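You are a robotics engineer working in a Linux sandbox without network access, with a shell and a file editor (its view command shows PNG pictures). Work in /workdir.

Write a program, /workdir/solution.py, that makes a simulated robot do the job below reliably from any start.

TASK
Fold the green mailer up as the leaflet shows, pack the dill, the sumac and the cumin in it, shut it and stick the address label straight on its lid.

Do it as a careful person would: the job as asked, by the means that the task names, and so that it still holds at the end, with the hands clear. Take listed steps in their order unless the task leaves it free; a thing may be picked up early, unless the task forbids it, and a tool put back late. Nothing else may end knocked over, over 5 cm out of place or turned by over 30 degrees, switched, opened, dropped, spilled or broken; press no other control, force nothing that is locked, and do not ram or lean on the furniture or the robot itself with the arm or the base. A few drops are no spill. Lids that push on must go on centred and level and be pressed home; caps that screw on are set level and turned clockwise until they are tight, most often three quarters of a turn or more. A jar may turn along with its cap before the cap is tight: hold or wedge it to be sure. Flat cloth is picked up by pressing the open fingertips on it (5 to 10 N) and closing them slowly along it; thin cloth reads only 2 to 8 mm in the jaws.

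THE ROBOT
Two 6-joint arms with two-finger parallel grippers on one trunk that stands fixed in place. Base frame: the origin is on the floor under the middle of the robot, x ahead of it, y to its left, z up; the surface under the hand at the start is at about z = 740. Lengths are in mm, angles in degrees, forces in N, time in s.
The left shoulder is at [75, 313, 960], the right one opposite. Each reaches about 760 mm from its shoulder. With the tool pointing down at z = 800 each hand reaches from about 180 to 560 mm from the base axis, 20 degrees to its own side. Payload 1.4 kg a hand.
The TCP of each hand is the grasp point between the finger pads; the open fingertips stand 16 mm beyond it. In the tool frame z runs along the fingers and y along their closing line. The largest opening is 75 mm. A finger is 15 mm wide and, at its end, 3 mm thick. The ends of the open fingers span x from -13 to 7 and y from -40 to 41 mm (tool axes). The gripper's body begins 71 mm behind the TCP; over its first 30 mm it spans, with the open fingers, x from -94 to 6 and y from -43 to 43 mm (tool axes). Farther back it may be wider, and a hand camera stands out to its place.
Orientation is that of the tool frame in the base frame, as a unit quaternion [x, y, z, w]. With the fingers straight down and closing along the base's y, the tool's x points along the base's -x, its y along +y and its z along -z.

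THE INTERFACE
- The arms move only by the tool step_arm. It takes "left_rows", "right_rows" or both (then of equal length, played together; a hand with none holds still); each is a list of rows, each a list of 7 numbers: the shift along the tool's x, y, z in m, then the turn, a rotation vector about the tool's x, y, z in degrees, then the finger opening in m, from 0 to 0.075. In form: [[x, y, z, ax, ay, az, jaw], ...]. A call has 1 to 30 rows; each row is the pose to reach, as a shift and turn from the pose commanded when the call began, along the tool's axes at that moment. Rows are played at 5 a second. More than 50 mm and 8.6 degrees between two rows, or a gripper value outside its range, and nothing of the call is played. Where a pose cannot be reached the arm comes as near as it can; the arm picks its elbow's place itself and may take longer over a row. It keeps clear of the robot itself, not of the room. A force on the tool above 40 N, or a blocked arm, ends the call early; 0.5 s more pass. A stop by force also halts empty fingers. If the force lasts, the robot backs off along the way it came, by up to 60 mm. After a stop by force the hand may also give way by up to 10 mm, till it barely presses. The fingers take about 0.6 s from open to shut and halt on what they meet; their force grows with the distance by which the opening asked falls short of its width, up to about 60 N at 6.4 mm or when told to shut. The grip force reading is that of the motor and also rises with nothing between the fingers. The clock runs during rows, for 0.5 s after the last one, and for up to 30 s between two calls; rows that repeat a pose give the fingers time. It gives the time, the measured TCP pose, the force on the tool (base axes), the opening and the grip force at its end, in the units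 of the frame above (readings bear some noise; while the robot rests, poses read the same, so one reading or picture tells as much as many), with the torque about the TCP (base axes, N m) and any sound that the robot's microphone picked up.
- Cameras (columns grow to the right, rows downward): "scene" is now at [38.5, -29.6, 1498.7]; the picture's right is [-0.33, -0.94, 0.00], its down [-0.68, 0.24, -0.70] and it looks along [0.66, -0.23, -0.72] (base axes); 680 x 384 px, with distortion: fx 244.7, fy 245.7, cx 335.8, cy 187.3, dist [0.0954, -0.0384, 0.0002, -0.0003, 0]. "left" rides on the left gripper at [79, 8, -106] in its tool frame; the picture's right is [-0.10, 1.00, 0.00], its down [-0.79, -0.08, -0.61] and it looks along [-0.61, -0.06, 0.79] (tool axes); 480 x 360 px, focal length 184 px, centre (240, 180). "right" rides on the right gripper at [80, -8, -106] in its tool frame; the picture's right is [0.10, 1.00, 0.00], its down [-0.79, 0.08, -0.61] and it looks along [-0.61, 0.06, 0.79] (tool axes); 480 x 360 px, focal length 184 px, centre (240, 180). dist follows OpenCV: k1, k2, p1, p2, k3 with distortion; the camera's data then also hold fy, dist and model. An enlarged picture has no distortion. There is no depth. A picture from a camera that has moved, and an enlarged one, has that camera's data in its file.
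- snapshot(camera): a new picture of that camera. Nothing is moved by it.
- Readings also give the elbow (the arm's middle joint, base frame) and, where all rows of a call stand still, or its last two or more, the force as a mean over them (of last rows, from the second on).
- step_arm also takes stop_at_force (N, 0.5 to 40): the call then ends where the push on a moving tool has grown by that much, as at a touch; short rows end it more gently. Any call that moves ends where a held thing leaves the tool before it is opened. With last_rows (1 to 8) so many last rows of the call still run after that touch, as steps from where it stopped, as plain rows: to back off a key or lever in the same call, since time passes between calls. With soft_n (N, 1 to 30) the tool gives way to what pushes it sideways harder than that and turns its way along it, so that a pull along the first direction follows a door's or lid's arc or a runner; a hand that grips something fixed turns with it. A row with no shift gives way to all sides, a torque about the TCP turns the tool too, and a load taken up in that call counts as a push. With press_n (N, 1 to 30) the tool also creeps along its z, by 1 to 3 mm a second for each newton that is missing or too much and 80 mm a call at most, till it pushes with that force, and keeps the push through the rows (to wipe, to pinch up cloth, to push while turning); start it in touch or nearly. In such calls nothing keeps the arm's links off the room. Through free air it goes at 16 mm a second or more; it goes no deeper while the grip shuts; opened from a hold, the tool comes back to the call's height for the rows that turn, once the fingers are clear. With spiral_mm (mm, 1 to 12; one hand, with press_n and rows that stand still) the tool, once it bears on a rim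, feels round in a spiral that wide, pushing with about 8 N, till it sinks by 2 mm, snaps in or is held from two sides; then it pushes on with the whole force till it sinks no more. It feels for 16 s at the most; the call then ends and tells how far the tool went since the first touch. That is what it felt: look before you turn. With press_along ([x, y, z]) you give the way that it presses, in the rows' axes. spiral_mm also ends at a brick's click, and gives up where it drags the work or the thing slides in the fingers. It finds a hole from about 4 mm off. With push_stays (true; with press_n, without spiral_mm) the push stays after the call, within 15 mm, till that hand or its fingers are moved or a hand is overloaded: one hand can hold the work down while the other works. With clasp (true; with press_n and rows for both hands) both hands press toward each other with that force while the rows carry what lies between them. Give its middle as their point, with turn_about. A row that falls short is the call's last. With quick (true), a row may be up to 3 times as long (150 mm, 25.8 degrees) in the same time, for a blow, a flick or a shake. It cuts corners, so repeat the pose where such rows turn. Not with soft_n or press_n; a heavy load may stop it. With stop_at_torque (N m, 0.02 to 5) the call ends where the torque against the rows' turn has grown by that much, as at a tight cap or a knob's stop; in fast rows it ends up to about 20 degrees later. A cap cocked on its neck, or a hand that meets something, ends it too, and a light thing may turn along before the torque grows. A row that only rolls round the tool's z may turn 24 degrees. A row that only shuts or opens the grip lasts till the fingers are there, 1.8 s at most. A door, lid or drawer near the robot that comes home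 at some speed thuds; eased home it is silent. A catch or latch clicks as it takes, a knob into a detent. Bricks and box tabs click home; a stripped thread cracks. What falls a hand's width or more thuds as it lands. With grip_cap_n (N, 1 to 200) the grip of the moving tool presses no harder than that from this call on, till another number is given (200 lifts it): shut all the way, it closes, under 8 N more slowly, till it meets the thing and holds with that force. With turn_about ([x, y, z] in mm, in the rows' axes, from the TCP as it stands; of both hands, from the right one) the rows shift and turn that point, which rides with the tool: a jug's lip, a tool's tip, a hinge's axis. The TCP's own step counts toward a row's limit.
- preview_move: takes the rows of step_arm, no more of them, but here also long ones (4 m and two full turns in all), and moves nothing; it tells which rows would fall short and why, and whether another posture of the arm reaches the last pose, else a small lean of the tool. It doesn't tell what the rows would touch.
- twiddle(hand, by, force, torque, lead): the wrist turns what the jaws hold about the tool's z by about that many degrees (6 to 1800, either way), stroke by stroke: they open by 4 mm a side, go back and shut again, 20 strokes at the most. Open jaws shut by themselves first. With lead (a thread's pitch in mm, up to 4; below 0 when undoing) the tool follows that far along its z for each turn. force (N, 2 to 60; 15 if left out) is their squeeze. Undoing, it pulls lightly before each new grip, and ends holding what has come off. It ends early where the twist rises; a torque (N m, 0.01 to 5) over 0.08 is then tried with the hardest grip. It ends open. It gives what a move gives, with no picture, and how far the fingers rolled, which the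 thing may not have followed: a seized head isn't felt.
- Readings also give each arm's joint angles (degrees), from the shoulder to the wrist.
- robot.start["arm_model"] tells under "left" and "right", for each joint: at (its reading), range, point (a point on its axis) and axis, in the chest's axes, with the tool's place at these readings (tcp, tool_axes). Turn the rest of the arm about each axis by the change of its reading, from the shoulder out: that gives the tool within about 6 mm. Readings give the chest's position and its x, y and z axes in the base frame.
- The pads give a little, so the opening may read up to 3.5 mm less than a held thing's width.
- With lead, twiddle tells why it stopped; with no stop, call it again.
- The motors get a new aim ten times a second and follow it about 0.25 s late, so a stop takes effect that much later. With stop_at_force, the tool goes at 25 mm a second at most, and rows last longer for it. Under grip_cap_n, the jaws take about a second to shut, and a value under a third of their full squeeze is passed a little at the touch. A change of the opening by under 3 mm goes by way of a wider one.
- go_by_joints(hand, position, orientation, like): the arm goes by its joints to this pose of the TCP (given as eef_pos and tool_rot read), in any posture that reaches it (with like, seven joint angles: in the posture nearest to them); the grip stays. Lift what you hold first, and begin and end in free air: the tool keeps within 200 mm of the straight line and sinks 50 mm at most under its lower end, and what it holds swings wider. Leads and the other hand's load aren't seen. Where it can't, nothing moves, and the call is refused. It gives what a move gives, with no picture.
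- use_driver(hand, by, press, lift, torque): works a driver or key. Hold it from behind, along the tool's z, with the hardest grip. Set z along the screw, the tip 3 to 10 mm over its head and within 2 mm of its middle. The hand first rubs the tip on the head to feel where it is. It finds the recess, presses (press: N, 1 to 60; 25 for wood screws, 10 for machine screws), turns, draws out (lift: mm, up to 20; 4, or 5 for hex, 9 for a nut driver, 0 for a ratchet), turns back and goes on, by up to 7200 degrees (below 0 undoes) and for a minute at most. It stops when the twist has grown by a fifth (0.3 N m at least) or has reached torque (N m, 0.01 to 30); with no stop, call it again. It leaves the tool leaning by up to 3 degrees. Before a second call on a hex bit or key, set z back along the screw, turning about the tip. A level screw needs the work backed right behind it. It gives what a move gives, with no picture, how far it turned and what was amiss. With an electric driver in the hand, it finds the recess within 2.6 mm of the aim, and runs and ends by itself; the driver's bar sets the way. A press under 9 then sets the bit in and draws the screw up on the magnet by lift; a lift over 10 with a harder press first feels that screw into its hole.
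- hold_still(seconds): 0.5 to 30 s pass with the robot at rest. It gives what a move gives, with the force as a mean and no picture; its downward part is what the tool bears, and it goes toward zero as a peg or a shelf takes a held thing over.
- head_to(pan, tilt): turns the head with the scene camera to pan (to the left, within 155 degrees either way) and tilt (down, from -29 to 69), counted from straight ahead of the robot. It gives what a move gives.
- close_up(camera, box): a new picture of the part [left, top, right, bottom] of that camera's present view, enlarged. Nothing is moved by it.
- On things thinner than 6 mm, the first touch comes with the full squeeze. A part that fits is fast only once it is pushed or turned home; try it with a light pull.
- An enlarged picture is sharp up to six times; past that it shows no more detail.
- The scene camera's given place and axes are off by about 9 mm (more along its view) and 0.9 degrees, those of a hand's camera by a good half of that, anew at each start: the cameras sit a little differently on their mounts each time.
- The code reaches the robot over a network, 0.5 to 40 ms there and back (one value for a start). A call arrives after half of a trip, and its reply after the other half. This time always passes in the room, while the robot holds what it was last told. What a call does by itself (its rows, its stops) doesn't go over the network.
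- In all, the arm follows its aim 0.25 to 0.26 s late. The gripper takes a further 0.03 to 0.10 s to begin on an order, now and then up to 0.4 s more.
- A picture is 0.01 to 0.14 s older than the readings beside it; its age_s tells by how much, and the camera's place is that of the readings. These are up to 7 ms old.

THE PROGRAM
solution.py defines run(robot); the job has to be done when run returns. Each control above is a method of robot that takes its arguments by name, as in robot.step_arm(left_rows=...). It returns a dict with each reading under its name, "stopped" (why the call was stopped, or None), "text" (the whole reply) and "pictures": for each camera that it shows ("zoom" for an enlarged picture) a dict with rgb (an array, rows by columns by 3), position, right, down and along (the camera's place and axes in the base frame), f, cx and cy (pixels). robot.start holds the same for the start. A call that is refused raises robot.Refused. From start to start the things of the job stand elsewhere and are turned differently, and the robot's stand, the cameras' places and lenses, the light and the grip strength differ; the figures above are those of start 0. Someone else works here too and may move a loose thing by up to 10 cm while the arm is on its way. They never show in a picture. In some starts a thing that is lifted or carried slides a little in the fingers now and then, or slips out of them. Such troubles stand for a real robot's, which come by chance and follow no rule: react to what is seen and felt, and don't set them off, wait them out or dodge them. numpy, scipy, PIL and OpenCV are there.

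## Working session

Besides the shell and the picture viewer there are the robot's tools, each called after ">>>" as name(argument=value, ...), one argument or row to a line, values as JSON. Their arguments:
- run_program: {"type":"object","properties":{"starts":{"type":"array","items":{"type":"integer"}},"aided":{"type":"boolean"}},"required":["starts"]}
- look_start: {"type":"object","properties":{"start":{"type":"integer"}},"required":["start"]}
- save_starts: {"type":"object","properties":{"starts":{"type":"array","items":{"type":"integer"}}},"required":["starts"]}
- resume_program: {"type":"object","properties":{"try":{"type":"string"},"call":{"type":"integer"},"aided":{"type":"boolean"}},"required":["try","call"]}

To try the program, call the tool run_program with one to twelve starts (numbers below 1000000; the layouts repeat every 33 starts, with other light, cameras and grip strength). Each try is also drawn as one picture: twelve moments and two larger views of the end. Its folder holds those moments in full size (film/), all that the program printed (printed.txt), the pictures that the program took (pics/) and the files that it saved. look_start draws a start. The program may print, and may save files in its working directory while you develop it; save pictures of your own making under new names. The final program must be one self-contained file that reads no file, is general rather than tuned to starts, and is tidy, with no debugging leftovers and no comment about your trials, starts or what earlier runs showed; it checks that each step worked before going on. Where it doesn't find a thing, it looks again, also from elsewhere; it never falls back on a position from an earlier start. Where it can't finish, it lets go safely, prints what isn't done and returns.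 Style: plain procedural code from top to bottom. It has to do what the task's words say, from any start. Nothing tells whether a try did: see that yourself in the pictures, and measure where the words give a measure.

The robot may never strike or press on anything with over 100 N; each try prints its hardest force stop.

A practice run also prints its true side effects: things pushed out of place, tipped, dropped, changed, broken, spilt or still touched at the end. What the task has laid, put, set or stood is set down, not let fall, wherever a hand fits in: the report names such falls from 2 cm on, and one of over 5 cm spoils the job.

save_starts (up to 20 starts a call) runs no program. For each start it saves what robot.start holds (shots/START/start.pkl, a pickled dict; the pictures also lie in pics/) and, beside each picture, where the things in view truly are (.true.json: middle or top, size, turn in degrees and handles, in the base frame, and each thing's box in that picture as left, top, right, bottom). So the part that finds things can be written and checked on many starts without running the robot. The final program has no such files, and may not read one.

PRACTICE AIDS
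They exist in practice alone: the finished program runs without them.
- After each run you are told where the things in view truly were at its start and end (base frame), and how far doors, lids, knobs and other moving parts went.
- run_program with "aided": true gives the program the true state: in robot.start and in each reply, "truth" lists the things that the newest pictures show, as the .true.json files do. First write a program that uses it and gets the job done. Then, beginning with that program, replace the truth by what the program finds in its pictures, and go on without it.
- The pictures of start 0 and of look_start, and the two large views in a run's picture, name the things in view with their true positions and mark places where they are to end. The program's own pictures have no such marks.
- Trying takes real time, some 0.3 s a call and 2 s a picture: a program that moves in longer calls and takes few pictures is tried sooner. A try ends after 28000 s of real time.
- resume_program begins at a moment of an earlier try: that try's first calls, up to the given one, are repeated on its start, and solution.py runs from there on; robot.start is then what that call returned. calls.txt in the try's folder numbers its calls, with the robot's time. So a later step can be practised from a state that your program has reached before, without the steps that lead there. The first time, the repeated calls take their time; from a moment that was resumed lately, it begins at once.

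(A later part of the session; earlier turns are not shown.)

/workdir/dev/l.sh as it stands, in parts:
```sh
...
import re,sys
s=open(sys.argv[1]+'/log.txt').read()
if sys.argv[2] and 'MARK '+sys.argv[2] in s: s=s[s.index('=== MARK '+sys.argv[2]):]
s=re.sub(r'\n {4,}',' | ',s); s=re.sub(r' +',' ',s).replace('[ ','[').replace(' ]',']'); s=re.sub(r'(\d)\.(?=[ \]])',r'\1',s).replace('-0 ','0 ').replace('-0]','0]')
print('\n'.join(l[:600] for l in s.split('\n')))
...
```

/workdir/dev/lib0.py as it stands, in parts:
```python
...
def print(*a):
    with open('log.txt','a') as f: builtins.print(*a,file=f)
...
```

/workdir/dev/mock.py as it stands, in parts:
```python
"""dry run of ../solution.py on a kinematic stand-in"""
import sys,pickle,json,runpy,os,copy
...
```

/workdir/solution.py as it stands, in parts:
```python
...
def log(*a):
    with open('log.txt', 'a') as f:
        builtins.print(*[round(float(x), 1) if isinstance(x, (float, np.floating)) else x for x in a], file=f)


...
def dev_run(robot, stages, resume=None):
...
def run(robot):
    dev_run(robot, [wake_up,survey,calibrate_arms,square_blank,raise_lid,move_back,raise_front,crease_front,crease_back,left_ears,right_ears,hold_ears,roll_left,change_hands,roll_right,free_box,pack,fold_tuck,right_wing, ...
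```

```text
truly, at the end (base frame, mm): green mailer middle [389.0, 43.0, 741.0], turned -102.0 degrees; dill middle [383.0, -8.0, 754.0], turned -80.0 degrees; green mailer inside top [392.0, 42.0, 743.0], turned -102.0 degrees; sumac middle [391.0, 41.0, 754.0], turned -93.0 degrees; cumin middle [404.0, 86.0, 754.0], turned -102.0 degrees; address label middle [342.0, -341.0, 815.0], turned -59.0 degrees; green mailer left wall top middle [408.0, 131.0, 795.0], turned to 90.3 degrees (shut 90.0, open 0.0); green mailer left front ear middle [379.0, 137.0, 769.0], turned to 89.3 degrees (shut 90.0, open 0.0); green mailer left outer wall middle [409.0, 134.0, 768.0], turned to 89.4 degrees (shut 90.0, open 0.0); green mailer left lid wing middle [461.0, 130.0, 839.0], turned to 0.1 degrees (shut 90.0, open 0.0); green mailer left inner wall middle [407.0, 127.0, 769.0], turned to 88.9 degrees (shut 90.0, open 0.0); green mailer left back ear middle [435.0, 125.0, 767.0], turned to 89.3 degrees (shut 90.0, open 0.0); green mailer front wall middle [340.0, 54.0, 768.0], turned to 82.8 degrees (shut 90.0, open 0.0); white parcel board middle [481.0, 364.0, 744.0], turned -10.0 degrees; green mailer lid middle [439.0, 32.0, 839.0], turned to -1.4 degrees (shut 90.0, open 0.0); green mailer tuck flap middle [443.0, 31.0, 907.0], turned to 0.6 degrees (shut 90.0, open 0.0)
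truly, parts that move: green mailer right inner wall turns from 90 (shut) to 0 (open) degrees: 0 at the start, -0.2 to 10.4 on the way, 1.4 at the end; green mailer right wall top turns from 90 (shut) to 0 (open) degrees: -0 at the start, -0.7 to 24.9 on the way, 10.6 at the end; green mailer right outer wall turns from 90 (shut) to 0 (open) degrees: -0 at the start, -0.1 to 90.5 on the way, 50.7 at the end; green mailer right front ear turns from 90 (shut) to 0 (open) degrees: -0 at the start, -2.3 to 151.8 on the way, 86.3 at the end; green mailer right back ear turns from 90 (shut) to 0 (open) degrees: 0 at the start, -4.1 to 162.2 on the way, 91.5 at the end; green mailer right lid wing turns from 90 (shut) to 0 (open) degrees: 0 at the start, -4.1 to 0.3 on the way, -1.4 at the end; green mailer left inner wall turns from 90 (shut) to 0 (open) degrees: -0 at the start, -0 to 104.2 on the way, 88.9 at the end; green mailer left wall top turns from 90 (shut) to 0 (open) degrees: -0 at the start, -0 to 94.1 on the way, 90.3 at the end

start 0: the program ran to its end; ended at 331 s after 266 calls; force stops 1, the hardest at 51 N; side effects: parcel right front ear is still touched; parcel right back ear is still touched; parcel left side is still touched; parcel left dust is still touched; parcel left inner is still touched; picture: runs/058_start0/film.png
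truly, at the start (base frame, mm): green mailer middle [472.0, -2.0, 741.0], turned -79.0 degrees; dill middle [614.0, 224.0, 759.0], turned 27.0 degrees; green mailer inside top [476.0, -1.0, 743.0], turned -79.0 degrees; sumac middle [575.0, 300.0, 759.0], turned 27.0 degrees; cumin middle [537.0, 376.0, 759.0], turned 27.0 degrees; address label middle [453.0, -445.0, 815.0], turned -58.0 degrees; green mailer front wall middle [401.0, -15.0, 741.0], turned to 0.0 degrees (shut 90.0, open 0.0); green mailer right front ear middle [422.0, -123.0, 741.0], turned to -0.0 degrees (shut 90.0, open 0.0); green mailer right outer wall middle [494.0, -120.0, 741.0], turned to -0.0 degrees (shut 90.0, open 0.0); green mailer left front ear middle [381.0, 93.0, 741.0], turned to -0.0 degrees (shut 90.0, open 0.0); green mailer right wall top middle [500.0, -149.0, 741.0], turned to -0.0 degrees (shut 90.0, open 0.0); green mailer right inner wall middle [505.0, -177.0, 741.0], turned to 0.0 degrees (shut 90.0, open 0.0); green mailer left outer wall middle [450.0, 116.0, 741.0], turned to -0.0 degrees (shut 90.0, open 0.0); green mailer back wall middle [544.0, 12.0, 741.0], turned to -0.0 degrees (shut 90.0, open 0.0); green mailer right back ear middle [563.0, -96.0, 741.0], turned to 0.0 degrees (shut 90.0, open 0.0); green mailer left wall top middle [444.0, 146.0, 741.0], turned to -0.0 degrees (shut 90.0, open 0.0)
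truly, at the end (base frame, mm): green mailer middle [392.0, 2.0, 747.0], turned -85.0 degrees; dill middle [614.0, 224.0, 759.0], turned 27.0 degrees; green mailer inside top [396.0, 2.0, 749.0], turned -85.0 degrees; sumac middle [575.0, 300.0, 759.0], turned 27.0 degrees; green mailer left outer wall middle [380.0, 97.0, 773.0], turned to 85.4 degrees (shut 90.0, open 0.0); green mailer left front ear middle [353.0, 89.0, 769.0], turned to 88.8 degrees (shut 90.0, open 0.0); green mailer right front ear middle [370.0, -91.0, 769.0], turned to 88.0 degrees (shut 90.0, open 0.0); green mailer left wall top middle [377.0, 96.0, 801.0], turned to 55.3 degrees (shut 90.0, open 0.0); green mailer right back ear middle [425.0, -87.0, 776.0], turned to 85.9 degrees (shut 90.0, open 0.0); green mailer right outer wall middle [403.0, -118.0, 747.0], turned to 1.0 degrees (shut 90.0, open 0.0); green mailer left back ear middle [408.0, 94.0, 775.0], turned to 88.8 degrees (shut 90.0, open 0.0); green mailer left inner wall middle [376.0, 79.0, 825.0], turned to -17.8 degrees (shut 90.0, open 0.0); green mailer right wall top middle [406.0, -147.0, 748.0], turned to -0.6 degrees (shut 90.0, open 0.0); green mailer right inner wall middle [409.0, -176.0, 748.0], turned to 0.6 degrees (shut 90.0, open 0.0); green mailer front wall middle [342.0, -3.0, 767.0], turned to 87.4 degrees (shut 90.0, open 0.0); green mailer left lid wing middle [425.0, 107.0, 849.0], turned to -4.1 degrees (shut 90.0, open 0.0)
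truly, parts that move: green mailer front wall turns from 90 (shut) to 0 (open) degrees: 0 at the start, 0 to 135.9 on the way, 87.4 at the end; green mailer right front ear turns from 90 (shut) to 0 (open) degrees: -0 at the start, -2.9 to 157.7 on the way, 88 at the end; green mailer right outer wall turns from 90 (shut) to 0 (open) degrees: -0 at the start, -0.2 to 2.9 on the way, 1 at the end; green mailer left front ear turns from 90 (shut) to 0 (open) degrees: -0 at the start, -2.9 to 155 on the way, 88.8 at the end; green mailer right wall top turns from 90 (shut) to 0 (open) degrees: -0 at the start, -0.6 to 0.5 on the way, -0.6 at the end; green mailer right inner wall turns from 90 (shut) to 0 (open) degrees: 0 at the start, 0 to 0.8 on the way, 0.6 at the end; green mailer left outer wall turns from 90 (shut) to 0 (open) degrees: -0 at the start, -0.1 to 90.6 on the way, 85.4 at the end; green mailer back wall turns from 90 (shut) to 0 (open) degrees: -0 at the start, -0.1 to 85.7 on the way, 85.5 at the end

start 13: the program ran to its end; ended at 178 s after 128 calls; force stops 1, the hardest at 40 N; side effects: none; picture: runs/058_start13/film.png
truly, at the start (base frame, mm): green mailer middle [477.0, -70.0, 741.0], turned -75.0 degrees; dill middle [552.0, 459.0, 759.0], turned -123.0 degrees; green mailer inside top [481.0, -69.0, 743.0], turned -75.0 degrees; sumac middle [623.0, 413.0, 759.0], turned -123.0 degrees; cumin middle [694.0, 366.0, 759.0], turned -123.0 degrees; address label middle [605.0, -382.0, 815.0], turned -55.0 degrees; green mailer left front ear middle [379.0, 17.0, 741.0], turned to -0.0 degrees (shut 90.0, open 0.0); green mailer front wall middle [407.0, -89.0, 741.0], turned to 0.0 degrees (shut 90.0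, open 0.0); green mailer left outer wall middle [446.0, 46.0, 741.0], turned to -0.0 degrees (shut 90.0, open 0.0); green mailer left wall top middle [438.0, 75.0, 741.0], turned to -0.0 degrees (shut 90.0, open 0.0); green mailer left inner wall middle [430.0, 103.0, 741.0], turned to -0.0 degrees (shut 90.0, open 0.0); green mailer right front ear middle [437.0, -195.0, 741.0], turned to -0.0 degrees (shut 90.0, open 0.0); green mailer left back ear middle [517.0, 55.0, 741.0], turned to 0.0 degrees (shut 90.0, open 0.0); green mailer back wall middle [548.0, -51.0, 741.0], turned to -0.0 degrees (shut 90.0, open 0.0); green mailer right outer wall middle [508.0, -186.0, 741.0], turned to -0.0 degrees (shut 90.0, open 0.0); green mailer right wall top middle [516.0, -215.0, 741.0], turned to -0.0 degrees (shut 90.0, open 0.0)
truly, at the end (base frame, mm): green mailer middle [400.0, -109.0, 742.0], turned -90.0 degrees; green mailer inside top [404.0, -109.0, 743.0], turned -90.0 degrees; address label middle [605.0, -382.0, 815.0], turned -55.0 degrees; green mailer left lid wing middle [545.0, -8.0, 742.0], turned to -0.0 degrees (shut 90.0, open 0.0); green mailer right inner wall middle [399.0, -288.0, 742.0], turned to 0.0 degrees (shut 90.0, open 0.0); green mailer right wall top middle [399.0, -259.0, 742.0], turned to 0.4 degrees (shut 90.0, open 0.0); green mailer left back ear middle [472.0, 1.0, 742.0], turned to 0.0 degrees (shut 90.0, open 0.0); green mailer right front ear middle [343.0, -218.0, 764.0], turned to 0.1 degrees (shut 90.0, open 0.0); green mailer right outer wall middle [400.0, -229.0, 742.0], turned to 0.1 degrees (shut 90.0, open 0.0); green mailer right back ear middle [471.0, -219.0, 742.0], turned to 0.5 degrees (shut 90.0, open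 0.0); green mailer tuck flap middle [612.0, -110.0, 742.0], turned to 1.2 degrees (shut 90.0, open 0.0); green mailer lid middle [545.0, -109.0, 742.0], turned to -0.0 degrees (shut 90.0, open 0.0); green mailer left inner wall middle [401.0, 70.0, 742.0], turned to -0.1 degrees (shut 90.0, open 0.0); green mailer left wall top middle [401.0, 41.0, 742.0], turned to 0.5 degrees (shut 90.0, open 0.0); green mailer left outer wall middle [401.0, 11.0, 742.0], turned to 0.3 degrees (shut 90.0, open 0.0); green mailer right lid wing middle [544.0, -210.0, 742.0], turned to 0.2 degrees (shut 90.0, open 0.0)
truly, parts that move: green mailer left front ear turns from 90 (shut) to 0 (open) degrees: -0 at the start, -0 to -0 on the way, 0 at the end; green mailer front wall turns from 90 (shut) to 0 (open) degrees: 0 at the start, 0 to 122.4 on the way, 65.6 at the end; green mailer left outer wall turns from 90 (shut) to 0 (open) degrees: -0 at the start, -0.1 to 0.6 on the way, 0.3 at the end; green mailer left wall top turns from 90 (shut) to 0 (open) degrees: -0 at the start, -0 to 0.9 on the way, 0.5 at the end; green mailer left inner wall turns from 90 (shut) to 0 (open) degrees: -0 at the start, -0.1 to -0 on the way, -0.1 at the end; green mailer right front ear turns from 90 (shut) to 0 (open) degrees: -0 at the start, -0 to 0.1 on the way, 0.1 at the end; green mailer left back ear turns from 90 (shut) to 0 (open) degrees: 0 at the start, 0 to 0 on the way, 0 at the end; green mailer back wall turns from 90 (shut) to 0 (open) degrees: -0 at the start, -20.9 to 68.3 on the way, 0.7 at the end

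start 24: the program ran to its end; ended at 469 s after 421 calls; force stops 0; side effects: parcel lid is still touched; parcel flap is still touched; parcel left dust is still touched; picture: runs/058_start24/film.png
truly, at the start (base frame, mm): green mailer middle [351.0, -79.0, 741.0], turned -71.0 degrees; dill middle [586.0, 331.0, 759.0], turned 87.0 degrees; green mailer inside top [355.0, -78.0, 743.0], turned -71.0 degrees; sumac middle [501.0, 335.0, 759.0], turned 87.0 degrees; cumin middle [416.0, 339.0, 759.0], turned 87.0 degrees; address label middle [344.0, -428.0, 815.0], turned -62.0 degrees; green mailer front wall middle [282.0, -103.0, 741.0], turned to 0.0 degrees (shut 90.0, open 0.0); green mailer left front ear middle [247.0, 1.0, 741.0], turned to -0.0 degrees (shut 90.0, open 0.0); green mailer left outer wall middle [311.0, 34.0, 741.0], turned to -0.0 degrees (shut 90.0, open 0.0); green mailer left wall top middle [301.0, 63.0, 741.0], turned to -0.0 degrees (shut 90.0, open 0.0); green mailer right front ear middle [320.0, -206.0, 741.0], turned to -0.0 degrees (shut 90.0, open 0.0); green mailer back wall middle [420.0, -55.0, 741.0], turned to -0.0 degrees (shut 90.0, open 0.0); green mailer left inner wall middle [292.0, 90.0, 741.0], turned to -0.0 degrees (shut 90.0, open 0.0); green mailer left back ear middle [382.0, 48.0, 741.0], turned to 0.0 degrees (shut 90.0, open 0.0); green mailer right outer wall middle [391.0, -192.0, 741.0], turned to -0.0 degrees (shut 90.0, open 0.0); green mailer right wall top middle [401.0, -220.0, 741.0], turned to -0.0 degrees (shut 90.0, open 0.0)
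truly, at the end (base frame, mm): green mailer middle [409.0, 17.0, 741.0], turned -91.0 degrees; dill middle [414.0, -39.0, 754.0], turned 23.0 degrees; green mailer inside top [413.0, 17.0, 743.0], turned -91.0 degrees; sumac middle [414.0, 10.0, 754.0], turned 22.0 degrees; cumin middle [416.0, 57.0, 754.0], turned 20.0 degrees; address label middle [344.0, -428.0, 815.0], turned -62.0 degrees; green mailer tuck flap middle [418.0, 17.0, 899.0], turned to 31.0 degrees (shut 90.0, open 0.0); green mailer left lid wing middle [446.0, 117.0, 838.0], turned to 0.6 degrees (shut 90.0, open 0.0); green mailer left wall top middle [411.0, 107.0, 795.0], turned to 75.8 degrees (shut 90.0, open 0.0); green mailer left back ear middle [437.0, 107.0, 766.0], turned to 89.4 degrees (shut 90.0, open 0.0); green mailer left inner wall middle [411.0, 104.0, 770.0], turned to 103.2 degrees (shut 90.0, open 0.0); green mailer left outer wall middle [411.0, 111.0, 768.0], turned to 89.6 degrees (shut 90.0, open 0.0); green mailer lid middle [444.0, 16.0, 838.0], turned to 11.2 degrees (shut 90.0, open 0.0); green mailer left front ear middle [380.0, 108.0, 770.0], turned to 89.7 degrees (shut 90.0, open 0.0); green mailer back wall middle [454.0, 16.0, 768.0], turned to 91.5 degrees (shut 90.0, open 0.0); green mailer right lid wing middle [435.0, -83.0, 837.0], turned to 19.1 degrees (shut 90.0, open 0.0)
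truly, parts that move: green mailer front wall turns from 90 (shut) to 0 (open) degrees: 0 at the start, -1.7 to 135.4 on the way, 79.9 at the end; green mailer left front ear turns from 90 (shut) to 0 (open) degrees: -0 at the start, -2.1 to 156 on the way, 89.7 at the end; green mailer left outer wall turns from 90 (shut) to 0 (open) degrees: -0 at the start, -0.1 to 90.5 on the way, 89.6 at the end; green mailer left wall top turns from 90 (shut) to 0 (open) degrees: -0 at the start, -0 to 92.9 on the way, 75.8 at the end; green mailer right front ear turns from 90 (shut) to 0 (open) degrees: -0 at the start, -2.1 to 149.4 on the way, 79.5 at the end; green mailer back wall turns from 90 (shut) to 0 (open) degrees: -0 at the start, -0 to 91.5 on the way, 91.5 at the end; green mailer left inner wall turns from 90 (shut) to 0 (open) degrees: -0 at the start, -0 to 108.3 on the way, 103.2 at the end; green mailer left back ear turns from 90 (shut) to 0 (open) degrees: 0 at the start, -1.1 to 152.3 on the way, 89.4 at the end
```

```bash
cd /workdir && cat > dev/st.py <<'E'
"""st.py run stage[..stage] [starts] : log of those stages"""
import re,sys,glob
run=sys.argv[1]; a,_,b=sys.argv[2].partition('..'); b=b or a; W=int(__import__('os').environ.get('W',200))
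for d in sorted(glob.glob('/workdir/runs/%s_*'%run)):
    if len(sys.argv)>3 and d.split('start')[1] not in sys.argv[3:]: continue
    s=open(d+'/log.txt').read()
    parts=re.split(r'=== MARK (\w+) (\d+) t\d+\n',s); names=parts[1::3]; bodies=parts[0::3]; calls=['0']+parts[2::3]
    src=open(d+'/solution.py').read(); order=re.findall(r'\w+',src[src.rindex('dev_run(robot, [')+15:].split(']')[0])
    if a=='last': i=j=len(bodies)-1
    elif a not in order or order.index(a)>=len(bodies): continue
    else: i,j=order.index(a),order.index(b) if b in order else 99
    t=''.join(bodies[i:j+1]); t=re.sub(r'\n {4,}',' | ',t); t=re.sub(r' +',' ',t).replace('[ ','[').replace(' ]',']'); t=re.sub(r'(\d)\.(?=[ \]])',r'\1',t)
    t=re.sub(r'op2\.\d g5\d|\| off\[[-0-9 ]*\]| t\d+(?= )','',t).replace('  ',' ')
    print('##',d.split('_')[-1],order[i] if i<len(order) else 'end','from',calls[i]); print('\n'.join(l[:W] for l in t.strip().split('\n')))
E
python3 dev/st.py 058 raise_lid 18 9 13 3 29 27
```

```text
## start13 raise_lid from 66
#70 tipped R[26 -45 -4] e[1 0 1] F[2 -1 3] | z4 tilt13
#76 pinned L[-65 201 23] e[-1 4 0] F[-1 -5 0] R[56 26 3] e[5 0 -3] F[0 1 19] | bw=10 lid=7 box[386 11 -92]
 #77 TEXT the right forearm leant on something, up to 6 N
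 #78 TEXT the right forearm leant on something, up to 5 N
#78 peak L[-57 78 144] e[-5 12 -10] F[-5 8 -4] r[4 2 0] R[59 22 4] e[7 -4 -1] F[3 -3 22] | bw=68 row=3 lid=8 tuck=-8 box[374 5 -85] off[6 -12 7] z6 tilt3 z6 tilt3 z6 tilt3
 #81 TEXT the right forearm leant on something, up to 6 N
#84 raised L[-130 215 65] e[1 -2 1] F[1 -7 2] R[75 12 65] e[4 -4 -1] F[0 1 -3] | bw=35 row=1 lid=1 tuck=1
## start18 raise_lid from 67
#72 tipped R[25 -47 -5] e[0 0 0] F[0 -1 4] | box[349 15 -91] off[0 -4 0] z11 tilt24
#78 pinned L[-68 204 20] e[-2 4 -3] F[-1 -6 2] R[53 27 3] e[3 -1 -2] F[2 -2 22] | bw=8 lid=6 box[349 12 -94]
 #79 TEXT the right forearm leant on something, up to 8 N
 #80 TEXT the right forearm leant on something, up to 8 N
#80 peak L[-58 76 146] e[-6 9 -8] F[-2 7 -5] r[3 2 0] R[57 23 3] e[6 -6 -2] F[4 -4 22] | row=3 bw=66 lid=11 tuck=-3 box[335 6 -86] off[7 -14 8] z5 tilt3 z5 tilt3 z5 tilt3
 #83 TEXT the right forearm leant on something, up to 8 N
 #83 TEXT stopped in row 3 (right hand): the force on the tool passed its limit at 40 N (the readings are from after the stop); the commanded pose is now the measured one
 #83 STOPPED stopped in row 3 (right hand): the force on the tool passed its limit at 40 N (the readings are from after the stop); the commanded pose is now the measured one
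TROUBLE a move was stopped | row=0 bw=64 lid=7 tuck=2 box[325 2 -79] off[12 -23 15]
## start27 raise_lid from 69
#71 tipped R[23 -88 -4] e[-2 2 1] F[1 -1 4] | fw=-2 box[338 16 -90] off[0 -6 0] z27 tilt22
#77 pinned L[-66 200 20] e[0 3 -3] F[-2 5 -2] R[53 7 4] e[2 -1 -2] F[1 0 19] | bw=8 fw=0 lid=6 box[344 12 -93]
 #78 TEXT the right forearm leant on something, up to 9 N
 #79 TEXT the right forearm leant on something, up to 9 N
#79 peak L[-57 78 146] e[-5 11 -8] F[-4 8 -3] r[4 2 0] R[55 7 4] e[4 -1 -2] F[4 -3 22] | bw=74 lid=9 tuck=-3 box[341 9 -91] off[3 -3 2] z2 tilt1 z2 tilt1 z2 tilt1
 #82 TEXT the right forearm leant on something, up to 8 N
#85 raised L[-150 191 65] e[0 -3 2] F[1 -7 2] R[73 -4 65] e[1 0 0] F[-3 2 -1] | bw=38 lid=1 tuck=0
## start29 raise_lid from 64
#66 tipped R[24 -44 -5] e[-1 3 0] F[1 -1 3] | z5 tilt18
#72 pinned L[-69 207 22] e[-1 4 -1] F[-1 -7 1] R[52 33 3] e[1 0 -2] F[1 -1 19] | bw=8 lid=6 box[368 -16 -93]
 #73 TEXT the right forearm leant on something, up to 9 N
 #74 TEXT the right forearm leant on something, up to 5 N
#74 peak L[-60 78 143] e[-8 11 -11] F[-5 8 -3] r[3 3 1] R[55 28 4] e[5 -5 -1] F[3 -4 24] | row=3 bw=65 lid=10 tuck=-7 rwg=-2 box[352 -25 -84] off[10 -15 9] z5 tilt3 z5 tilt3 z5 tilt3
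 #77 TEXT the right forearm leant on something, up to 8 N
#80 raised L[-127 225 63] e[-1 -2 -1] F[1 6 -2] R[70 17 65] e[2 -1 -1] F[-1 3 -2] | row=1 bw=33 lid=1
## start3 raise_lid from 66
#70 tipped R[23 -89 -2] e[-2 1 2] F[1 -1 4] | fw=-2 off[0 -2 0] z18 tilt14
#76 pinned L[-72 198 20] e[0 2 -3] F[-1 3 -2] R[54 6 4] e[6 -3 -2] F[0 -1 14] | fw=0 bw=7 lid=5 box[268 10 -93]
 #77 TEXT the right forearm leant on something, up to 10 N
 #78 TEXT the right forearm leant on something, up to 10 N
#78 peak L[-57 79 147] e[-5 13 -7] F[-3 7 -3] r[4 2 0] R[57 5 4] e[10 -4 -2] F[4 -1 20] | bw=75 lid=8 tuck=-2 box[267 6 -93] off[4 -1 0] z2 tilt1 z2 tilt1 z2 tilt1
 #81 TEXT the right forearm leant on something, up to 9 N
#84 raised L[-160 189 66] e[-5 -1 2] F[0 -1 2] R[70 -2 68] e[0 1 2] F[-2 0 0] | bw=38 lid=1 tuck=0
## start9 raise_lid from 64
#69 tipped R[27 -47 -4] e[2 -1 1] F[0 0 3] | z4 tilt12
#75 pinned L[-65 202 20] e[0 3 -2] F[-1 -6 2] R[55 24 3] e[4 -3 -2] F[-1 2 17] | bw=10 lid=6 box[376 12 -92]
 #76 TEXT the right forearm leant on something, up to 5 N
 #77 TEXT the right forearm leant on something, up to 4 N
#77 peak L[-58 75 145] e[-6 8 -9] F[-4 8 -4] r[3 2 0] R[58 20 4] e[7 -7 -1] F[2 -1 21] | row=3 bw=68 lid=8 tuck=-5 box[362 4 -84] off[8 -14 8] z5 tilt3 z5 tilt3 z5 tilt3
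 #80 TEXT the right forearm leant on something, up to 5 N
 #80 TEXT stopped in row 3 (right hand): the force on the tool passed its limit at 40 N (the readings are from after the stop); the commanded pose is now the measured one
 #80 STOPPED stopped in row 3 (right hand): the force on the tool passed its limit at 40 N (the readings are from after the stop); the commanded pose is now the measured one
TROUBLE a move was stopped | row=0 bw=63 lid=6 tuck=2 box[349 -1 -76] off[14 -27 16]
```

```bash
cd /workdir && grep -A22 "^def raise_lid" runs/046_start27/solution.py | grep -E "spot|lever_lid"; python3 dev/st.py 058 move_back..crease_back 13 3 | cut -c1-190;  python3 dev/st.py 058 crease_front..crease_back 27 29 12 0 | grep -v -E "pinned|held"| cut -c1-190
```

```text
    spot, press = np.array([25, max(edge - 22, -91), CARD]), grip_axes(0, 5, 18 if S["box"][0] < 330 else 0)
    travel(right=[fingertip(spot + z * UP, press) for z in (60, 10)],
    move(step=2.5, right=[fingertip(spot, press), fingertip(spot + [0, 1, -0.38 * (edge - spot[1])], press)])
    move(step=5, right=[fingertip(spot + 14 * UP, press)])
    spot, pin = np.array([55, max(5, edge + 48), CARD]), grip_axes(0, 33, 0)
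    move(right=[fingertip(spot + z * UP, pin) for z in (55, 25)])
    move(step=5, right=[fingertip(spot, pin), fingertip(spot, pin, -22 * UP)])
    lever_lid(20, 80)
    move(step=20, right=[fingertip(spot, pin), fingertip(spot + [20, -10, 60], pin)])
## start13 move_back from 84
dragged [-16.3 -2.6 3.9]
dragged [-5.3 -0.6 0.9]
dragged [-4.3 -0.6 0.9]
dragged [-4.3 -0.6 0.9]
#101 off L[-126 5 64] e[-1 0 0] F[0 0 -2] R[123 3 65] e[0 0 0] F[0 1 -2] | box[409 14 -89]
#103 pressed L[-26 127 4] e[-1 -1 -1] F[0 2 11] | bw=32 box[417 14 -89] off[0 8 0] z26 tilt33 z26 tilt33
#107 gripped L[-26 127 4] e[-1 -1 -1] F[1 1 9] R[36 -44 71] e[-4 6 3] F[3 -2 4] | fw=20 off[-1 8 0] z27 tilt34 z27 tilt34
#110 down R[35 -48 25] e[-5 3 0] F[2 -2 3] | fw=77 bw=34 off[-1 6 -1]
#112 over R[35 -34 22] e[-5 4 -2] F[1 -3 10] | fw=109 box[414 15 -90] off[-1 5 -1] 
#117 let R[39 -60 66] e[-2 1 -1] F[-3 2 -1] op60.4 g0 | fw=58 bw=31 box[406 11 -89] z25 tilt31
#119 pinned L[-36 3 8] e[-1 -13 3] F[-9 1 29] r[-3 -1 0] R[31 -97 19] e[1 -6 -2] F[6 -6 17] | fw=107 bw=-21 lwg=-2 lid=-1 box[358 12 -93] off[-2 -48 -4] z-5 tilt23
#121 creased L[-35 8 6] e[0 -8 1] F[-6 -1 29] r[-2 0 0] R[35 -74 26] e[5 -57 -4] F[3 -14 16] r[-16 0 -2] op3.2 g53 | fw=122 bw=-12 off[-2 -48 -4] z-3 tilt14 z-3 tilt14
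#126 let L[-302 -17 111] e[0 -1 -4] F[1 1 -2] R[37 -50 128] e[2 -2 -1] F[-1 0 -3] | fw=66 bw=1 box[409 -106 -91] z70 tilt18
 #127 TEXT stopped in row 17 (left hand): the force on the tool passed its limit at 40 N (the readings are from after the stop); the commanded pose is now the measured one
 #127 STOPPED stopped in row 17 (left hand): the force on the tool passed its limit at 40 N (the readings are from after the stop); the commanded pose is now the measured one
TROUBLE a move was stopped | lwg=-0 box[406 -109 -90] off[3 -3 1]
## start3 move_back from 84
dragged [-27.1 -7 -0.5]
dragged [-0.2 1.2 -0.5]
#95 off L[-126 8 65] e[1 -1 1] F[-1 1 -2] R[124 9 64] e[1 -1 0] F[0 0 -2] | box[372 42 -90]
#97 pressed L[-26 128 4] e[-1 0 -1] F[0 -5 7] | bw=35 box[381 43 -90] off[0 9 0] z28 tilt36 z28 tilt36
#101 gripped L[-26 127 4] e[-1 -1 -1] F[0 -3 8] R[37 -41 75] e[-3 5 1] F[4 -3 4] | fw=17 bw=37 off[-1 10 0] z29 tilt37 z29 tilt37
#104 down R[39 -47 25] e[-1 4 0] F[2 -2 4] | fw=76 bw=5 box[378 42 -90] off[0 6 0] z2 tilt2
#106 over R[37 -33 21] e[-3 5 -3] F[0 -2 8] | fw=108 bw=3 off[-2 6 0] 
#111 let R[42 -63 69] e[-2 0 1] F[-1 1 -2] op60.0 g0 | fw=61 bw=13 box[371 42 -90] z10 tilt12
#113 pinned L[-37 16 1] e[-2 0 -4] F[0 3 16] R[27 -87 24] e[-3 4 1] F[0 0 2] | lid=-1
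#115 creased L[-37 17 1] e[-2 1 -4] F[-1 1 15] R[32 -22 30] e[2 -4 -1] F[2 -7 5] | rfe=-3 fw=136 lfe=-3
#120 let L[-184 -6 117] e[1 -1 2] F[0 1 -2] R[152 -51 128] e[2 -2 0] F[-3 3 0] | rfe=-1 fw=78 lfe=-1 z11 tilt13
 #123 TEXT stopped in row 4 (left hand): the force on the tool passed its limit at 40 N (the readings are from after the stop); the commanded pose is now the measured one
 #123 STOPPED stopped in row 4 (left hand): the force on the tool passed its limit at 40 N (the readings are from after the stop); the commanded pose is now the measured one
TROUBLE a move was stopped
## start0 crease_front from 115
#119 creased L[-38 13 0] e[-3 -3 -5] F[0 1 16] R[32 -21 28] e[2 -4 -3] F[2 -6 6] | fw=136 rfe=-3 lfe=-3
#124 let L[-185 -5 114] e[0 -1 -1] F[0 0 -3] R[152 -49 128] e[2 -1 0] F[0 0 -2] | fw=78 rfe=-1 lfe=-1
#129 peak L[-50 -75 94] e[2 0 -1] F[-1 1 2] R[176 12 0] e[0 2 -3] F[0 0 25] op28.0 g0 | rbe=-4 lid=11 rwg=-5 | bw=80 rbe=-1 lid=1
#138 let L[-187 -49 111] e[3 1 1] F[1 4 0] R[187 -53 110] e[2 -3 0] F[1 4 0] op28.0 g0
## start12 crease_front from 116
#120 creased L[-37 14 2] e[-2 -2 -3] F[-2 1 20] R[33 -19 28] e[3 -2 -2] F[2 -7 8] | rfe=-7 lfe=-7 fw=138
#125 let L[-185 -6 116] e[1 -2 1] F[0 0 -3] R[151 -48 128] e[2 0 0] F[-3 3 -1] | rfe=-1 lfe=-1 fw=79
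#130 peak L[-50 -76 94] e[2 -1 -1] F[0 0 2] R[176 12 1] e[0 2 -2] F[-1 -1 24] op27.9 g0 | rbe=-4 lid=11 rwg=-8 off[0 -2 1]  | rbe=-1 lid=1
#139 let L[-188 -49 111] e[2 1 1] F[0 2 0] R[188 -52 110] e[3 -2 0] F[-2 3 0] op27.9 g0
## start27 crease_front from 112
#116 creased L[-37 14 1] e[-2 -2 -4] F[-1 -1 19] R[31 -22 29] e[1 -5 -2] F[1 -5 6] | rfe=-2 lfe=-2 fw=136
#121 let L[-186 -5 115] e[-1 0 1] F[1 1 -2] R[152 -51 129] e[2 -2 0] F[-2 2 0] | fw=78
#126 peak L[-52 -75 95] e[0 0 0] F[0 1 3] R[176 12 1] e[0 2 -2] F[1 1 26] op28.2 g0 | rbe=-3 lid=11 | rbe=-1 bw=79 lid=1
#135 let L[-188 -49 111] e[2 1 1] F[1 3 1] R[187 -53 110] e[2 -3 0] F[-1 3 0] op28.2 g0
## start29 crease_front from 113
#117 creased L[-35 15 2] e[0 -1 -3] F[-2 0 22] R[32 -23 28] e[2 -5 -3] F[1 -6 5] | fw=136 rfe=-2 lfe=-2
#122 let L[-186 -16 114] e[0 -3 -1] F[-1 3 -1] R[151 -59 129] e[2 -2 0] F[-2 2 -2] | fw=78 box[413 -13 -90] z25 tilt31
#127 peak L[-52 -74 95] e[0 2 0] F[0 1 0] R[176 12 0] e[0 2 -2] F[0 0 23] op28.1 g0 | rbe=-4 lid=11 rwg=-4 off[0 -7 1]  | bw=80 rbe=-1 lid=1
#136 let L[-188 -48 110] e[2 2 0] F[0 2 0] R[187 -54 110] e[2 -4 0] F[0 3 -1] op28.1 g0
```

```bash
cd /workdir && python3 dev/st.py 058 left_ears..right_ears 29 24 7 | grep -v -E "behind|half"| cut -c1-170;  python3 dev/st.py 058 hold_ears..roll_left 27 0 12 | cut -c1-200
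```

```text
## start24 left_ears from 138
#146 hold R[62 -48 24] e[3 0 -2] F[0 -1 6] | fw=87 bw=77 box[372 10 -90]
#154 peak L[-64 36 22] e[0 0 2] F[-2 -2 2] R[61 -49 24] e[2 -1 -2] F[0 1 8] | bw=68 lbe=152
#159 let L[-174 30 103] e[-2 1 1] F[1 -1 -2] | lbe=87
#166 peak L[-75 -23 14] e[-2 0 -2] F[-1 2 0] R[63 -48 24] e[4 0 -2] F[2 0 10] | lfe=154 off[5 4 -2] 
#171 let L[-180 -35 95] e[0 -2 -1] F[2 0 -3] | lfe=88
#181 hold L[-61 -46 25] e[-1 1 -1] F[0 0 5] 
#189 peak L[-61 -46 25] e[-1 1 -1] F[-1 0 6] R[65 37 24] e[0 -2 3] F[3 -3 2] | bw=72 rbe=157
#194 let R[173 27 107] e[-1 -1 2] F[0 1 -4] | rbe=90
#199 peak L[-61 -45 25] e[-2 2 -1] F[0 0 5] R[76 -25 15] e[3 -3 -1] F[2 0 2] | rfe=149 off[-3 4 2] 
#204 let R[178 -30 97] e[0 2 1] F[-1 0 -2] | rfe=85
## start29 left_ears from 139
#144 hold R[60 -48 25] e[0 2 -1] F[0 -1 9] | fw=87 bw=77 box[411 -14 -90]
#152 peak L[-64 35 22] e[1 -1 2] F[-3 -3 2] R[60 -48 25] e[0 2 -1] F[0 0 10] | bw=68 lbe=150
#157 let L[-174 29 104] e[-2 0 2] F[0 0 -2] | lbe=86
#164 peak L[-91 -29 12] e[-18 -6 -4] F[-15 3 11] r[-2 4 2] R[64 -47 24] e[5 4 -2] F[5 0 13] | lfe=90 box[416 -21 -92] off[8 6 -3] 
#169 let L[-184 -37 97] e[-1 2 1] F[1 0 -2] | lfe=50
#178 hold L[-59 -46 24] e[0 3 -2] F[1 2 11] | box[419 -19 -91]
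#183 peak L[-59 -46 24] e[0 2 -2] F[0 1 10] R[64 40 22] e[0 1 1] F[1 -2 2] | bw=72 rbe=164
#188 let R[174 33 106] e[1 3 1] F[-1 0 -3] | rbe=94
#196 peak L[-60 -44 24] e[-1 4 -2] F[-2 0 9] R[74 -26 15] e[1 -3 -1] F[2 3 -1] | rfe=157 off[-3 5 2] 
#201 let R[179 -33 96] e[0 0 0] F[-1 1 -2] | rfe=90
## start7 left_ears from 140
#145 hold R[59 -47 25] e[-1 4 -1] F[0 2 12] | bw=77 fw=88 lid=1 box[372 -8 -92]
#153 peak L[-63 34 23] e[1 -2 3] F[-1 -3 2] R[59 -47 25] e[0 3 -1] F[0 0 10] | lbe=153 bw=74
#158 let L[-172 25 107] e[1 0 4] F[0 0 -2] | lbe=87
#166 peak L[-74 -27 13] e[-1 -4 -3] F[-1 2 -1] R[60 -46 25] e[0 4 -1] F[1 -1 10] | lfe=157 off[3 4 -2] 
#171 let L[-178 -31 96] e[0 1 0] F[0 -1 -2] | lfe=90
#182 hold L[-61 -48 25] e[-1 2 -1] F[2 3 5] 
 #183 TEXT stopped in row 19 (right hand): the force on the tool passed its limit at 40 N (the readings are from after the stop); the commanded pose is now the measured o
 #183 STOPPED stopped in row 19 (right hand): the force on the tool passed its limit at 40 N (the readings are from after the stop); the commanded pose is now the measure
TROUBLE a move was stopped
## start0 hold_ears from 205
#208 one R[90 23 27] e[1 3 1] F[-1 0 4] op3.0 g10 | rbe=91
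#212 drawn R[89 17 15] e[0 7 5] F[4 -6 13] op3.4 g8 | bw=85 | rfe=82 bw=80 rbe=89
#221 both R[91 7 16] e[1 -1 0] F[2 -1 0] op3.2 g10 | rfe=90
#225 drawn R[89 7 10] e[0 2 3] F[0 -3 8] op2.9 g7 | rfe=94 bw=86 rbe=94
#233 held R[89 6 9] e[0 1 2] F[3 -3 13] op2.0 g60
#239 lifted L[-227 -14 55] e[1 -2 -1] F[0 0 1] R[95 1 80] e[5 -4 0] F[1 -1 -2] op2.0 g60 | rfe=92 rbe=91 box[391 8 -90] off[4 -5 0] z68 tilt2
#241 under L[-187 -14 87] e[1 -2 0] F[-3 1 -3] R[92 0 74] e[3 -5 -3] F[4 -3 0] op2.0 g60 | low=18 lwt=9 liw=8 off[3 -6 0] z59 tilt4 z59 tilt4
#245 up L[-111 -11 76] e[0 0 0] F[-3 0 3] op55.5 g0 R[90 6 9] e[-3 2 2] F[1 -2 17] op2.1 g60 | low=56 lwt=3 liw=2 box[397 16 -90]
#250 rolled L[-86 -11 24] e[3 1 6] F[-4 2 22] r[0 0 -4] op34.2 g58 R[90 13 11] e[-4 9 4] F[6 1 7] r[3 1 0] op2.6 g60 | lfe=91 low=91 rbe=89 lwt=23 lbe=92 lwg=-2 box[401 16 -87] off[0 4 3] z2 tilt2 z2 
#252 press L[-87 -11 22] e[2 1 8] F[-3 -1 29] r[0 1 -4] op34.2 g58 | lwt=27 liw=-2 off[0 4 3] z2 tilt2 z2 tilt2
#254 press L[-81 -10 19] e[8 2 9] F[0 -1 30] r[0 -1 -4] op34.9 g60 | lwt=36 liw=-4 off[-1 4 4] z2 tilt2 z2 tilt2
#256 open L[-81 -9 19] e[8 3 9] F[-1 0 30] r[0 -1 -4] op35.3 g60 | lbe=90 off[-1 4 3] z2 tilt2 z2 tilt2 | z2 tilt2
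## start12 hold_ears from 209
#212 one R[90 22 26] e[0 2 0] F[-1 0 6] op3.1 g8 | rbe=90
#216 drawn R[89 14 17] e[0 4 7] F[2 -3 13] op3.1 g8 | bw=84 | rfe=84 bw=80
#225 both R[90 7 15] e[1 -1 -1] F[-1 1 0] op2.9 g18 | rfe=88 rbe=88
#229 drawn R[89 9 13] e[0 4 6] F[2 -2 12] op2.9 g18 | rfe=92 fw=89 rbe=93
#237 held R[89 8 9] e[-1 3 2] F[4 -2 11] op2.9 g18 | bw=84
#243 lifted L[-227 -16 60] e[1 -4 4] F[1 0 1] R[96 3 78] e[7 -2 -2] F[0 0 -2] op2.6 g18 | rbe=91 box[367 125 -89] off[6 -6 0] z65 tilt2
#245 under L[-187 -13 88] e[1 -1 1] F[-3 1 -2] R[98 0 74] e[9 -5 -3] F[6 -2 1] op2.8 g18 | liw=9 lwt=10 low=16 rbe=92 box[366 120 -89] off[11 -7 0] z58 tilt5 z58 tilt5
#249 up L[-112 -6 76] e[1 1 0] F[-2 0 -2] op56.2 g0 R[90 6 9] e[-2 2 2] F[6 -4 12] op3.1 g20 | liw=2 lwt=2 low=56 box[372 133 -88]
#254 rolled L[-84 -14 21] e[5 -2 3] F[-2 -1 21] r[-1 0 -4] op35.6 g51 R[89 8 9] e[-2 4 2] F[3 0 9] op3.5 g20 | rfe=91 lfe=90 lwt=28 low=90 lbe=91 rbe=90
#256 press L[-88 -12 17] e[1 0 3] F[-1 -2 21] r[0 1 -4] op35.9 g51 | liw=-2 lfe=89 lwt=49 low=82 lbe=88 off[-1 1 2] 
#258 press L[-101 -13 12] e[-12 -1 2] F[-4 0 15] r[0 5 -4] op36.0 g50 | lfe=87 lwt=71 low=65 off[-1 2 2] 
#260 open L[-102 -14 11] e[-13 -2 1] F[-4 -1 14] r[0 5 -4] op36.0 g51
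## start27 hold_ears from 199
#202 one R[90 23 27] e[0 3 1] F[2 -2 3] op2.8 g9 | rbe=91
#206 drawn R[89 17 16] e[-1 7 6] F[2 -1 10] op2.8 g6 | bw=83 | rfe=85 rbe=88 bw=80
#216 both R[90 9 15] e[0 1 -1] F[1 -1 0] op2.6 g10 | rfe=90 rbe=90
#220 drawn R[89 6 8] e[0 1 1] F[2 -2 8] op3.0 g6 | bw=88
#228 held R[88 5 7] e[-1 0 0] F[3 -2 10] 
#234 lifted L[-228 -17 56] e[0 -5 0] F[0 1 1] R[95 0 77] e[5 -5 -3] F[0 0 -2] | box[377 10 -89] off[4 -6 0] z68 tilt2
#236 under L[-187 -13 88] e[0 -1 1] F[-2 2 -2] R[94 -2 74] e[5 -7 -3] F[3 -3 2] | liw=8 lwt=9 low=16 off[5 -6 0] z63 tilt4 z63 tilt4
#240 up L[-111 -10 76] e[1 0 0] F[-2 0 1] op56.4 g0 R[88 6 7] e[-4 1 0] F[3 -3 10] | rfe=92 liw=2 lwt=2 low=56 box[383 17 -89]
#245 rolled L[-85 -8 26] e[4 4 8] F[-4 3 26] r[1 0 -4] op34.4 g58 R[90 10 8] e[-2 5 1] F[8 -1 8] r[2 1 0] | liw=-1 lwt=26 lfe=90 low=90 box[386 15 -87] off[2 3 2] z2 tilt1 z2 tilt1
#247 press L[-85 -10 21] e[4 2 7] F[-1 0 30] r[0 0 -4] op34.7 g58 | liw=-4 lwt=31 off[2 3 2] z2 tilt1 z2 tilt1
#249 press L[-81 -9 18] e[8 3 8] F[-2 -1 30] r[0 -1 -4] op35.7 g58 | liw=-10 lwt=42 lwg=-2 off[1 3 2] z2 tilt1 z2 tilt1
#251 open L[-80 -8 18] e[9 4 8] F[0 -1 29] r[1 -1 -4] op35.7 g58 z2 tilt1 z2 tilt1 | z2 tilt1
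```

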